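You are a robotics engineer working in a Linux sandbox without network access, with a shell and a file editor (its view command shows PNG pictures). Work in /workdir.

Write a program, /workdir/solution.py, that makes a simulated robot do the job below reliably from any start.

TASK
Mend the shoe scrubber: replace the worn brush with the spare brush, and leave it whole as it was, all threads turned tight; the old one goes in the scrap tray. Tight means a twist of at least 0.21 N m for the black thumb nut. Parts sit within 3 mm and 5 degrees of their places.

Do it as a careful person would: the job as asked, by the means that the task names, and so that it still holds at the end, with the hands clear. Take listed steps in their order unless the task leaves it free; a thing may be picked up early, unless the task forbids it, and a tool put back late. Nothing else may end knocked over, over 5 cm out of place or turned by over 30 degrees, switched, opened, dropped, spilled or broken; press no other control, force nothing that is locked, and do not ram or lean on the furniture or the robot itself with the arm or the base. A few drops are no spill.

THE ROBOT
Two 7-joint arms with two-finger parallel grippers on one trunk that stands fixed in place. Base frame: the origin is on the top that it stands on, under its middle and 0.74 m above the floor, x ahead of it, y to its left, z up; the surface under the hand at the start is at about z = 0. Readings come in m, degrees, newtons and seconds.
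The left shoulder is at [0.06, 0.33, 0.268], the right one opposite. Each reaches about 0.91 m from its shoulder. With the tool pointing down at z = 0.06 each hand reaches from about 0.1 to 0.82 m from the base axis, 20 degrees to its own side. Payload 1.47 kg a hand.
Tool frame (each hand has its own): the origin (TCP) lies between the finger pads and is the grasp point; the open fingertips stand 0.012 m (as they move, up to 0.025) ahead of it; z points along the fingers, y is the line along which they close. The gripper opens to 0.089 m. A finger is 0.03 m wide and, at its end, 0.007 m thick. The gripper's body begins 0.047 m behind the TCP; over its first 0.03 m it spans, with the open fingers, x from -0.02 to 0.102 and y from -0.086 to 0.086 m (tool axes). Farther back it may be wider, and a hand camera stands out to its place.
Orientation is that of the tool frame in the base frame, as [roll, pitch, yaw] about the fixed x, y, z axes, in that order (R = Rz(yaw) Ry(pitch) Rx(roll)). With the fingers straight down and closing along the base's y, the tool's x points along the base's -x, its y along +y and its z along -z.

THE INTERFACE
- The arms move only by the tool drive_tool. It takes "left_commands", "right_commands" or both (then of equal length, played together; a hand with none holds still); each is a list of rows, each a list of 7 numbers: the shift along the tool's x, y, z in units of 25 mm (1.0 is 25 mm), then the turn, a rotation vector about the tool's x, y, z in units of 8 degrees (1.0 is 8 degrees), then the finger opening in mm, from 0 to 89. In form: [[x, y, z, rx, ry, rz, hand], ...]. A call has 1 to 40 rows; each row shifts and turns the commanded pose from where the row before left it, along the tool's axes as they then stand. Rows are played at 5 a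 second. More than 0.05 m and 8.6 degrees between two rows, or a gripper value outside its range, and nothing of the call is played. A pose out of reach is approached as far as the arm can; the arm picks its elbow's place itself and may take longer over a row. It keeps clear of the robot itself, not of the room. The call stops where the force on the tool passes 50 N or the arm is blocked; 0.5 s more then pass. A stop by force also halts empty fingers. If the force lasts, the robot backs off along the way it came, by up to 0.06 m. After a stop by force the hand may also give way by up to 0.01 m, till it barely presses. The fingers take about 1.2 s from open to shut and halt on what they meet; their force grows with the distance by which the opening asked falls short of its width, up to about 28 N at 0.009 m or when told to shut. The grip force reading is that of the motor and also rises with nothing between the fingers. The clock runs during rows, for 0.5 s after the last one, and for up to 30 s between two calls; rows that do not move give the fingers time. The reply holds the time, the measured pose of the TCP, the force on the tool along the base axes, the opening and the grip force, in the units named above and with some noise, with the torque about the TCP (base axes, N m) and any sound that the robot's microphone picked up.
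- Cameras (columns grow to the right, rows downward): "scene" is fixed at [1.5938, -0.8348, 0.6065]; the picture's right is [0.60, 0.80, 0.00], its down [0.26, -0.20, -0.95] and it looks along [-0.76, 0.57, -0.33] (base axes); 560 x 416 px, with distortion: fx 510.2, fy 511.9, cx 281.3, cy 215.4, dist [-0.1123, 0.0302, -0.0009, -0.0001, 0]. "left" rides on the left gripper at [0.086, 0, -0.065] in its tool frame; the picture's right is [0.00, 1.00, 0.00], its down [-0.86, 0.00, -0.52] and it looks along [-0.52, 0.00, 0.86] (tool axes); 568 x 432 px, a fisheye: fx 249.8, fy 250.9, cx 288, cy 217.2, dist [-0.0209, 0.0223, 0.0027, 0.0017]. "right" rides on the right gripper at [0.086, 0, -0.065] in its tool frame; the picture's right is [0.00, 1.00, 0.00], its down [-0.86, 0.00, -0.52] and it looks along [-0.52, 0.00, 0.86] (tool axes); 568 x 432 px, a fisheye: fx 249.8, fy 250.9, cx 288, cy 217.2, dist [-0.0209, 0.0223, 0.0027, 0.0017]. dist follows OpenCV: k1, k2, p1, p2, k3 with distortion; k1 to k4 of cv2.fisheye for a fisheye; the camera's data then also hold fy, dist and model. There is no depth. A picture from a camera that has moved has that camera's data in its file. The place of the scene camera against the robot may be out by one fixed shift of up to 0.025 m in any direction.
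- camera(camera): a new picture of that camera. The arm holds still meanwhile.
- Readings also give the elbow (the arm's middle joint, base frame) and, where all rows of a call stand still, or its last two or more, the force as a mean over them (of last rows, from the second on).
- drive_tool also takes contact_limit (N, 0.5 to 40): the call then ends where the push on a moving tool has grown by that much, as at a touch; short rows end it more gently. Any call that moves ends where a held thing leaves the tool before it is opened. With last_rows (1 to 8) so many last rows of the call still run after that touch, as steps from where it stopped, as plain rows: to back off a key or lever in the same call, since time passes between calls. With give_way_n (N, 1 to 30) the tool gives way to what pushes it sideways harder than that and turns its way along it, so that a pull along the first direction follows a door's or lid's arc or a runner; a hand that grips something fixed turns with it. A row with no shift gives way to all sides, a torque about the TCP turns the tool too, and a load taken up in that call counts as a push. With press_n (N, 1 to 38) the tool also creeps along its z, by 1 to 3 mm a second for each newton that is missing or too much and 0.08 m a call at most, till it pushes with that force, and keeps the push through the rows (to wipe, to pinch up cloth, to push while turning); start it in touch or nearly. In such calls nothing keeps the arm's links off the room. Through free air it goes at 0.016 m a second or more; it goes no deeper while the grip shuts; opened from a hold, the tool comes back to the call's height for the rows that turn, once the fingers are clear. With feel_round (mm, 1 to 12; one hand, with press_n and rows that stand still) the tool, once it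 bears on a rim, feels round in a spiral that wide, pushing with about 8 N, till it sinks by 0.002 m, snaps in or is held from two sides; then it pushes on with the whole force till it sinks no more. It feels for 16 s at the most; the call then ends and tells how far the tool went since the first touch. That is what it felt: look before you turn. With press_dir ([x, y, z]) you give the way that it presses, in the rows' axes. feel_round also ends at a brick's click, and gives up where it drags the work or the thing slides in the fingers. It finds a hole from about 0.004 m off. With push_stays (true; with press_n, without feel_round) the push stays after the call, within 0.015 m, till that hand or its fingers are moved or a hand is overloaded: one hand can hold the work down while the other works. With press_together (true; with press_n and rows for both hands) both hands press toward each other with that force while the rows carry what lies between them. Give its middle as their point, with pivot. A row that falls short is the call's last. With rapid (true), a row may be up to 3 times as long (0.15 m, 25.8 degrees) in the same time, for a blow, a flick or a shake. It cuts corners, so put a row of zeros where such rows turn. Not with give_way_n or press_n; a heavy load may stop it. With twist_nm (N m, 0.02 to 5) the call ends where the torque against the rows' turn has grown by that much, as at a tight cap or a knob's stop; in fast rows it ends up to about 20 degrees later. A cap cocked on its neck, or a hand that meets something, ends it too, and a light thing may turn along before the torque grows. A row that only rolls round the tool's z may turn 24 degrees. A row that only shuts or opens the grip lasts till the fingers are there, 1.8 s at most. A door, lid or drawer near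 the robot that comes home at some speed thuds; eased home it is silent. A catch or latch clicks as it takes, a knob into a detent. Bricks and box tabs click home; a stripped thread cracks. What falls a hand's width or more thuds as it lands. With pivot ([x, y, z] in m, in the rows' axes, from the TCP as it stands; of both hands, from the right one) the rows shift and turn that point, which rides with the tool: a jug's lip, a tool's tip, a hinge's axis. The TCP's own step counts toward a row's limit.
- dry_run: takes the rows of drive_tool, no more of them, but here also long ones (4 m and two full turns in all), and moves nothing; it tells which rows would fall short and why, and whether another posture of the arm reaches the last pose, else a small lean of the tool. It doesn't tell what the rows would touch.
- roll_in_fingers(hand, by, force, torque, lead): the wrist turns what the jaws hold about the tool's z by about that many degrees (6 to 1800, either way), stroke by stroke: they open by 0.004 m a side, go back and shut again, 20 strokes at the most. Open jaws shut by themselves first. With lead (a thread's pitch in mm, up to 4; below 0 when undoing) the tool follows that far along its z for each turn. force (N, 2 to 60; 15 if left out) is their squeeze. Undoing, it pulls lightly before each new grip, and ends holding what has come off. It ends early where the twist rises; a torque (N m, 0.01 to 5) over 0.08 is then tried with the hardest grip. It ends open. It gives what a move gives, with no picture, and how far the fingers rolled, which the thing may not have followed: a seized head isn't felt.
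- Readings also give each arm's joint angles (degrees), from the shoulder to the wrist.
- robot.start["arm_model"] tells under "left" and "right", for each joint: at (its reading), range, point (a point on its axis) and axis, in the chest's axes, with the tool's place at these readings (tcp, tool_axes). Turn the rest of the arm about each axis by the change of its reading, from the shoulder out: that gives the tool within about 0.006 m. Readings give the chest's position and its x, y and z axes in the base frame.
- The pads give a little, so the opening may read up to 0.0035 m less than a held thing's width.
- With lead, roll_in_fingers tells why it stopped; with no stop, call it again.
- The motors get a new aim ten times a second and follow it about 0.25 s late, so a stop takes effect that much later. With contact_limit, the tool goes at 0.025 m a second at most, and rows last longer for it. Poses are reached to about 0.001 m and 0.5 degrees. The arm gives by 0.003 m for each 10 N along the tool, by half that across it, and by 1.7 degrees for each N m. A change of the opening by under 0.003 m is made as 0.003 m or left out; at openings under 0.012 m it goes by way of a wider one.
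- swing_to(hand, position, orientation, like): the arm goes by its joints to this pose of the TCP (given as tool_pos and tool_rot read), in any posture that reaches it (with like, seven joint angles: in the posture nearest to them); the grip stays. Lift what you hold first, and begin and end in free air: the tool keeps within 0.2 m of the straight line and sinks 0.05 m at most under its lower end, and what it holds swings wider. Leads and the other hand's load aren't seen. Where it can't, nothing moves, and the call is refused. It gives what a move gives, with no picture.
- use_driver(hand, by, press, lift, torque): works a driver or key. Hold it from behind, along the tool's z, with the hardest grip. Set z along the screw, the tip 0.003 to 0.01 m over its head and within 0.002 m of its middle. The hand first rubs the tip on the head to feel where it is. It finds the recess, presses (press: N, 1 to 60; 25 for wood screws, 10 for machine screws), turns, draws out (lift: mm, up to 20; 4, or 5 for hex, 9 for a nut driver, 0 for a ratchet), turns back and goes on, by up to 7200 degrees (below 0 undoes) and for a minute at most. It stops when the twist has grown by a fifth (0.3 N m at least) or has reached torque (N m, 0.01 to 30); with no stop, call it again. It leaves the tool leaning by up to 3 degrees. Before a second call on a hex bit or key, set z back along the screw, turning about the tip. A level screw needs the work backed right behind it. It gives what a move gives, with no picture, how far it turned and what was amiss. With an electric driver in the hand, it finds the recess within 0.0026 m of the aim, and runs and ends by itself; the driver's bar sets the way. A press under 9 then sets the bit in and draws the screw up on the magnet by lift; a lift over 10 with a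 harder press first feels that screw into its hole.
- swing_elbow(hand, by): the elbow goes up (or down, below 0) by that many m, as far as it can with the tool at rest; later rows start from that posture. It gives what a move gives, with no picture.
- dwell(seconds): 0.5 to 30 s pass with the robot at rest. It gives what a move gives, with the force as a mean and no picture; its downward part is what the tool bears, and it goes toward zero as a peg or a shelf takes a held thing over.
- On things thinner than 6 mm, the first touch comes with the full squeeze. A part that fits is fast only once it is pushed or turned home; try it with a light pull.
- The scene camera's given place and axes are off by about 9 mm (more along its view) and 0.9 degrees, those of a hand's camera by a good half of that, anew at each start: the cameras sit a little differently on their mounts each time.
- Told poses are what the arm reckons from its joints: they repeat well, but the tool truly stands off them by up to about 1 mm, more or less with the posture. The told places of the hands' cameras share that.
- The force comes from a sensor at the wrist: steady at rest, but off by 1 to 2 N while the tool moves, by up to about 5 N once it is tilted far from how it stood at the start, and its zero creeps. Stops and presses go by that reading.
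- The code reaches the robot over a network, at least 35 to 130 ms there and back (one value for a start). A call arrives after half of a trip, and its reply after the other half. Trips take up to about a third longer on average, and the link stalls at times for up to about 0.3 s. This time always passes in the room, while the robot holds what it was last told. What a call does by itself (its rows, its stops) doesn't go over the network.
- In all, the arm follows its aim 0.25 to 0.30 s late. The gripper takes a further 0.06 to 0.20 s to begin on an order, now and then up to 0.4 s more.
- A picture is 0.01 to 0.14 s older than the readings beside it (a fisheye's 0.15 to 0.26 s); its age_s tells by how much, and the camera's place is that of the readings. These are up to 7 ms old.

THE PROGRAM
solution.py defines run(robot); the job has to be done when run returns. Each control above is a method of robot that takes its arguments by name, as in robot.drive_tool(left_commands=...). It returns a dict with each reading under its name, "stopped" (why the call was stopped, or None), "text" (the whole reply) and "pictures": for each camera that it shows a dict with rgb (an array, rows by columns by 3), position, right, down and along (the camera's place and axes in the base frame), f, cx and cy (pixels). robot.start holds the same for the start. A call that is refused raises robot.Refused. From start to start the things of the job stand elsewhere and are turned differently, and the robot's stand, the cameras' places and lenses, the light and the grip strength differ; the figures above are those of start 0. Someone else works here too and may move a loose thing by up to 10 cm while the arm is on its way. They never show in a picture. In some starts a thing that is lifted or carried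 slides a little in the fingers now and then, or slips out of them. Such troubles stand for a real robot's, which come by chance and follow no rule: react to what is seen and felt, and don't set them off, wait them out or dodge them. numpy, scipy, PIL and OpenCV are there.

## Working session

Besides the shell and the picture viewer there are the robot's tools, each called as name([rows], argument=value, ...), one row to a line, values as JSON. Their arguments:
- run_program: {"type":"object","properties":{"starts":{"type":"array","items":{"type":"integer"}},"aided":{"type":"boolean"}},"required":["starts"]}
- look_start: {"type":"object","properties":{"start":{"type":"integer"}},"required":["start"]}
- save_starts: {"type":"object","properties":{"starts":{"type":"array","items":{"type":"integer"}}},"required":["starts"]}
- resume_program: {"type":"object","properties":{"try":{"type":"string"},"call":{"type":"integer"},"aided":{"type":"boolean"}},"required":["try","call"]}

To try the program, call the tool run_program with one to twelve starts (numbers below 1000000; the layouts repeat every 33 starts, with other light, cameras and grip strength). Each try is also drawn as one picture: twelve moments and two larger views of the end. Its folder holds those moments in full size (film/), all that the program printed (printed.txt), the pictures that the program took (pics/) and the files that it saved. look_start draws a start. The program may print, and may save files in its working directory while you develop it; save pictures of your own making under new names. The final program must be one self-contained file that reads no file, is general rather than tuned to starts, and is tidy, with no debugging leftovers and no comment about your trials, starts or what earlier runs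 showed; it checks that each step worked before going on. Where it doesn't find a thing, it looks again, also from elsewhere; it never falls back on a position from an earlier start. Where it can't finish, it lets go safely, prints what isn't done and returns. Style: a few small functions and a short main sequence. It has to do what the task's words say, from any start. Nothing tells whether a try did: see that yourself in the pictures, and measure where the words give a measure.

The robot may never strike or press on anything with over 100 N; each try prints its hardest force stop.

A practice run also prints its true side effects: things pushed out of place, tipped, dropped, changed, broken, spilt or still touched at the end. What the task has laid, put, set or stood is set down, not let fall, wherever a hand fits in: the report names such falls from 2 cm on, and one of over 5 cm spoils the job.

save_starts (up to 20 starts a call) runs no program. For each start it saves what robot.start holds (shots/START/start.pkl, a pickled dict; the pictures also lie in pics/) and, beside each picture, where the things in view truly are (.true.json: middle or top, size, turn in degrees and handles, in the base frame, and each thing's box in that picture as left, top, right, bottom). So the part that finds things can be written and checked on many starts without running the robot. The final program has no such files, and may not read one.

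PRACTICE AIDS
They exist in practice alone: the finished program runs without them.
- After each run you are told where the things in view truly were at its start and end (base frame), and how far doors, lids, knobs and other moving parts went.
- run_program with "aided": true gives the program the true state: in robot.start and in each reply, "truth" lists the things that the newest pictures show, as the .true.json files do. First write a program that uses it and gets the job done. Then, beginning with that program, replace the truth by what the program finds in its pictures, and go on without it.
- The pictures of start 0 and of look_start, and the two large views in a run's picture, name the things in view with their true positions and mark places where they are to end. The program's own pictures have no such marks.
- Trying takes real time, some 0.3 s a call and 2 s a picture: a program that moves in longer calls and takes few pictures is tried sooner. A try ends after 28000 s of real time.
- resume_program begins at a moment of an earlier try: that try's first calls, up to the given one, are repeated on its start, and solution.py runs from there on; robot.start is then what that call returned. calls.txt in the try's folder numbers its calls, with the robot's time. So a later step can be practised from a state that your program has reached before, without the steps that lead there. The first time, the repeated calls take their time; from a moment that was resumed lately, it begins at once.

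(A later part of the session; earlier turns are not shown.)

resume_program(try="runs/035_start522", call=487, aided=true)

```text
start 522: the program ran to its end; ended at 1017 s after 22 calls; force stops 0; side effects: none; picture: runs/037_start522/film.png
truly, at the start (base frame, m): shoe scrubber base middle [0.239, 0.013, 0.048], turned -63.0 degrees; spare brush middle [0.387, 0.328, 0.031], turned 100.0 degrees; yellow sole brush middle [0.173, -0.021, 0.023], turned -63.0 degrees; yellow sole brush middle [0.305, 0.046, 0.023], turned -63.0 degrees; green side brush middle [0.199, 0.092, 0.052], turned 117.0 degrees; green side brush middle [0.28, -0.066, 0.052], turned -63.0 degrees; black thumb nut middle [0.19, 0.109, 0.093], turned -63.0 degrees; black thumb nut middle [0.288, -0.083, 0.094], turned -63.0 degrees; worn brush middle [0.239, 0.013, 0.023], turned -63.0 degrees; scrap top [0.425, -0.317, 0.004], turned -102.0 degrees; shoe scrubber leaflet middle [0.6, 0.068, 0.133], turned -94.0 degrees; brush rest middle [0.404, 0.306, 0.008], turned -72.0 degrees; scrap tray middle [0.425, -0.317, 0.018], turned -102.0 degrees
truly, at the end (base frame, m): shoe scrubber base middle [0.239, 0.012, 0.048], turned -63.0 degrees; spare brush middle [0.372, 0.26, 0.016], turned 109.0 degrees; yellow sole brush middle [0.172, -0.021, 0.023], turned -63.0 degrees; yellow sole brush middle [0.306, 0.046, 0.023], turned -63.0 degrees; green side brush middle [0.431, 0.508, 0.031], turned 86.0 degrees; green side brush middle [0.265, -0.014, 0.072], turned -58.0 degrees; black thumb nut middle [0.4, 0.041, 0.011], turned 114.0 degrees; black thumb nut middle [0.287, -0.084, 0.094], turned -126.0 degrees; worn brush middle [0.44, -0.32, 0.02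], turned 78.0 degrees; scrap top [0.425, -0.317, 0.004], turned -102.0 degrees; scrap tray middle [0.425, -0.317, 0.018], turned -102.0 degrees; shoe scrubber leaflet middle [0.6, 0.068, 0.133], turned -94.0 degrees; brush rest middle [0.411, 0.309, 0.008], turned -71.0 degrees
before [([0.287, -0.084, 0.094], -126.0)]
limit 0.24 twists [0.53] after [([0.287, -0.084, 0.094], -126.0)]
limit 0.45 twists [0.52] after [([0.287, -0.084, 0.094], -126.0)]
```

```bash
cd /workdir; (cat dev/final_v35.py; echo "NUTS=('right',-1,0.187,-0.075)"; cat src/p16.py) > solution.py; python3 -m py_compile solution.py && echo built
```

```text
built
```

resume_program(try="runs/035_start515", call=423, aided=true)

```text
start 515: the program ran to its end; ended at 895 s after 22 calls; force stops 0; side effects: none; picture: runs/038_start515/film.png
truly, at the start (base frame, m): shoe scrubber base middle [0.185, 0.033, 0.048], turned -89.0 degrees; spare brush middle [0.394, 0.404, 0.023], turned -126.0 degrees; yellow sole brush middle [0.111, 0.031, 0.023], turned -89.0 degrees; yellow sole brush middle [0.259, 0.034, 0.023], turned -89.0 degrees; green side brush middle [0.183, 0.122, 0.052], turned 91.0 degrees; green side brush middle [0.187, -0.056, 0.052], turned -89.0 degrees; black thumb nut middle [0.183, 0.141, 0.093], turned -89.0 degrees; black thumb nut middle [0.187, -0.075, 0.094], turned -89.0 degrees; worn brush middle [0.185, 0.033, 0.023], turned -89.0 degrees; scrap top [0.387, -0.308, 0.004], turned -72.0 degrees; scrap tray middle [0.387, -0.308, 0.018], turned -72.0 degrees; shoe scrubber leaflet middle [0.619, -0.013, 0.133], turned -88.0 degrees; brush rest middle [0.429, 0.345, 0.008], turned -106.0 degrees
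truly, at the end (base frame, m): shoe scrubber base middle [0.185, 0.033, 0.048], turned -89.0 degrees; spare brush middle [0.185, 0.034, 0.023], turned 91.0 degrees; yellow sole brush middle [0.111, 0.032, 0.023], turned -89.0 degrees; yellow sole brush middle [0.259, 0.035, 0.023], turned -89.0 degrees; green side brush middle [0.183, 0.122, 0.052], turned 91.0 degrees; green side brush middle [0.187, -0.055, 0.052], turned -89.0 degrees; black thumb nut middle [0.183, 0.141, 0.093], turned -21.0 degrees; black thumb nut middle [0.187, -0.075, 0.093], turned -25.0 degrees; worn brush middle [0.387, -0.309, 0.02], turned 108.0 degrees; scrap top [0.387, -0.308, 0.004], turned -72.0 degrees; scrap tray middle [0.387, -0.308, 0.018], turned -72.0 degrees; shoe scrubber leaflet middle [0.619, -0.013, 0.133], turned -88.0 degrees
before [([0.187, -0.075, 0.093], -24.0)]
limit 0.24 twists [0.35] after [([0.187, -0.075, 0.093], -24.0)]
limit 0.45 twists [0.54] after [([0.187, -0.075, 0.093], -25.0)]
```

```bash
cd /workdir; cp dev/final_v35.py solution.py; cmp solution.py runs/035_start525/solution.py && echo "identical to the file that ran batch 035"; python3 -m py_compile solution.py && wc -l solution.py; grep -nE "open\(|pickle|truth|debug|probe|NUTS" solution.py; grep -n "^import\|^from\|print(" solution.py; tail -18 solution.py
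```

```text
identical to the file that ran batch 035
1368 solution.py
5:from collections import namedtuple
6:from itertools import product
8:import cv2
9:import numpy as np
10:from numpy.linalg import inv, norm
11:from scipy import ndimage
12:from scipy.spatial.transform import Rotation
1228:            print(f'A thumb nut is tight at {np.mean(twists[-3:]):.2f} N m.')
1334:            print(f'Trying again: {mishap}.')
1365:        print('The scrubber is mended.')
1367:        print(f'Stopped: {trouble}. Not done: {", ".join(step[2] for step in steps)}.')

def run(robot):
    bench = Bench(robot)
    steps = [*((take_off, part, f'taking off a {part.name}') for part in bench.nuts + bench.side_brushes),
             (scrap, bench.worn, 'putting the worn brush in the scrap tray'),
             (put_on, bench.spare, 'fitting the spare brush'),
             *((put_on, part, f'putting back a {part.name}') for part in bench.side_brushes + bench.nuts)]
    try:
        bench.survey()
        for hand in reversed(bench.hands):
            persist(Bench.calibrate, bench, hand)
        while steps:
            persist(steps[0][0], bench, steps[0][1])
            steps.pop(0)
        print('The scrubber is mended.')
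    except (Trouble, robot.Refused) as trouble:
        print(f'Stopped: {trouble}. Not done: {", ".join(step[2] for step in steps)}.')
    withdraw(bench)
```

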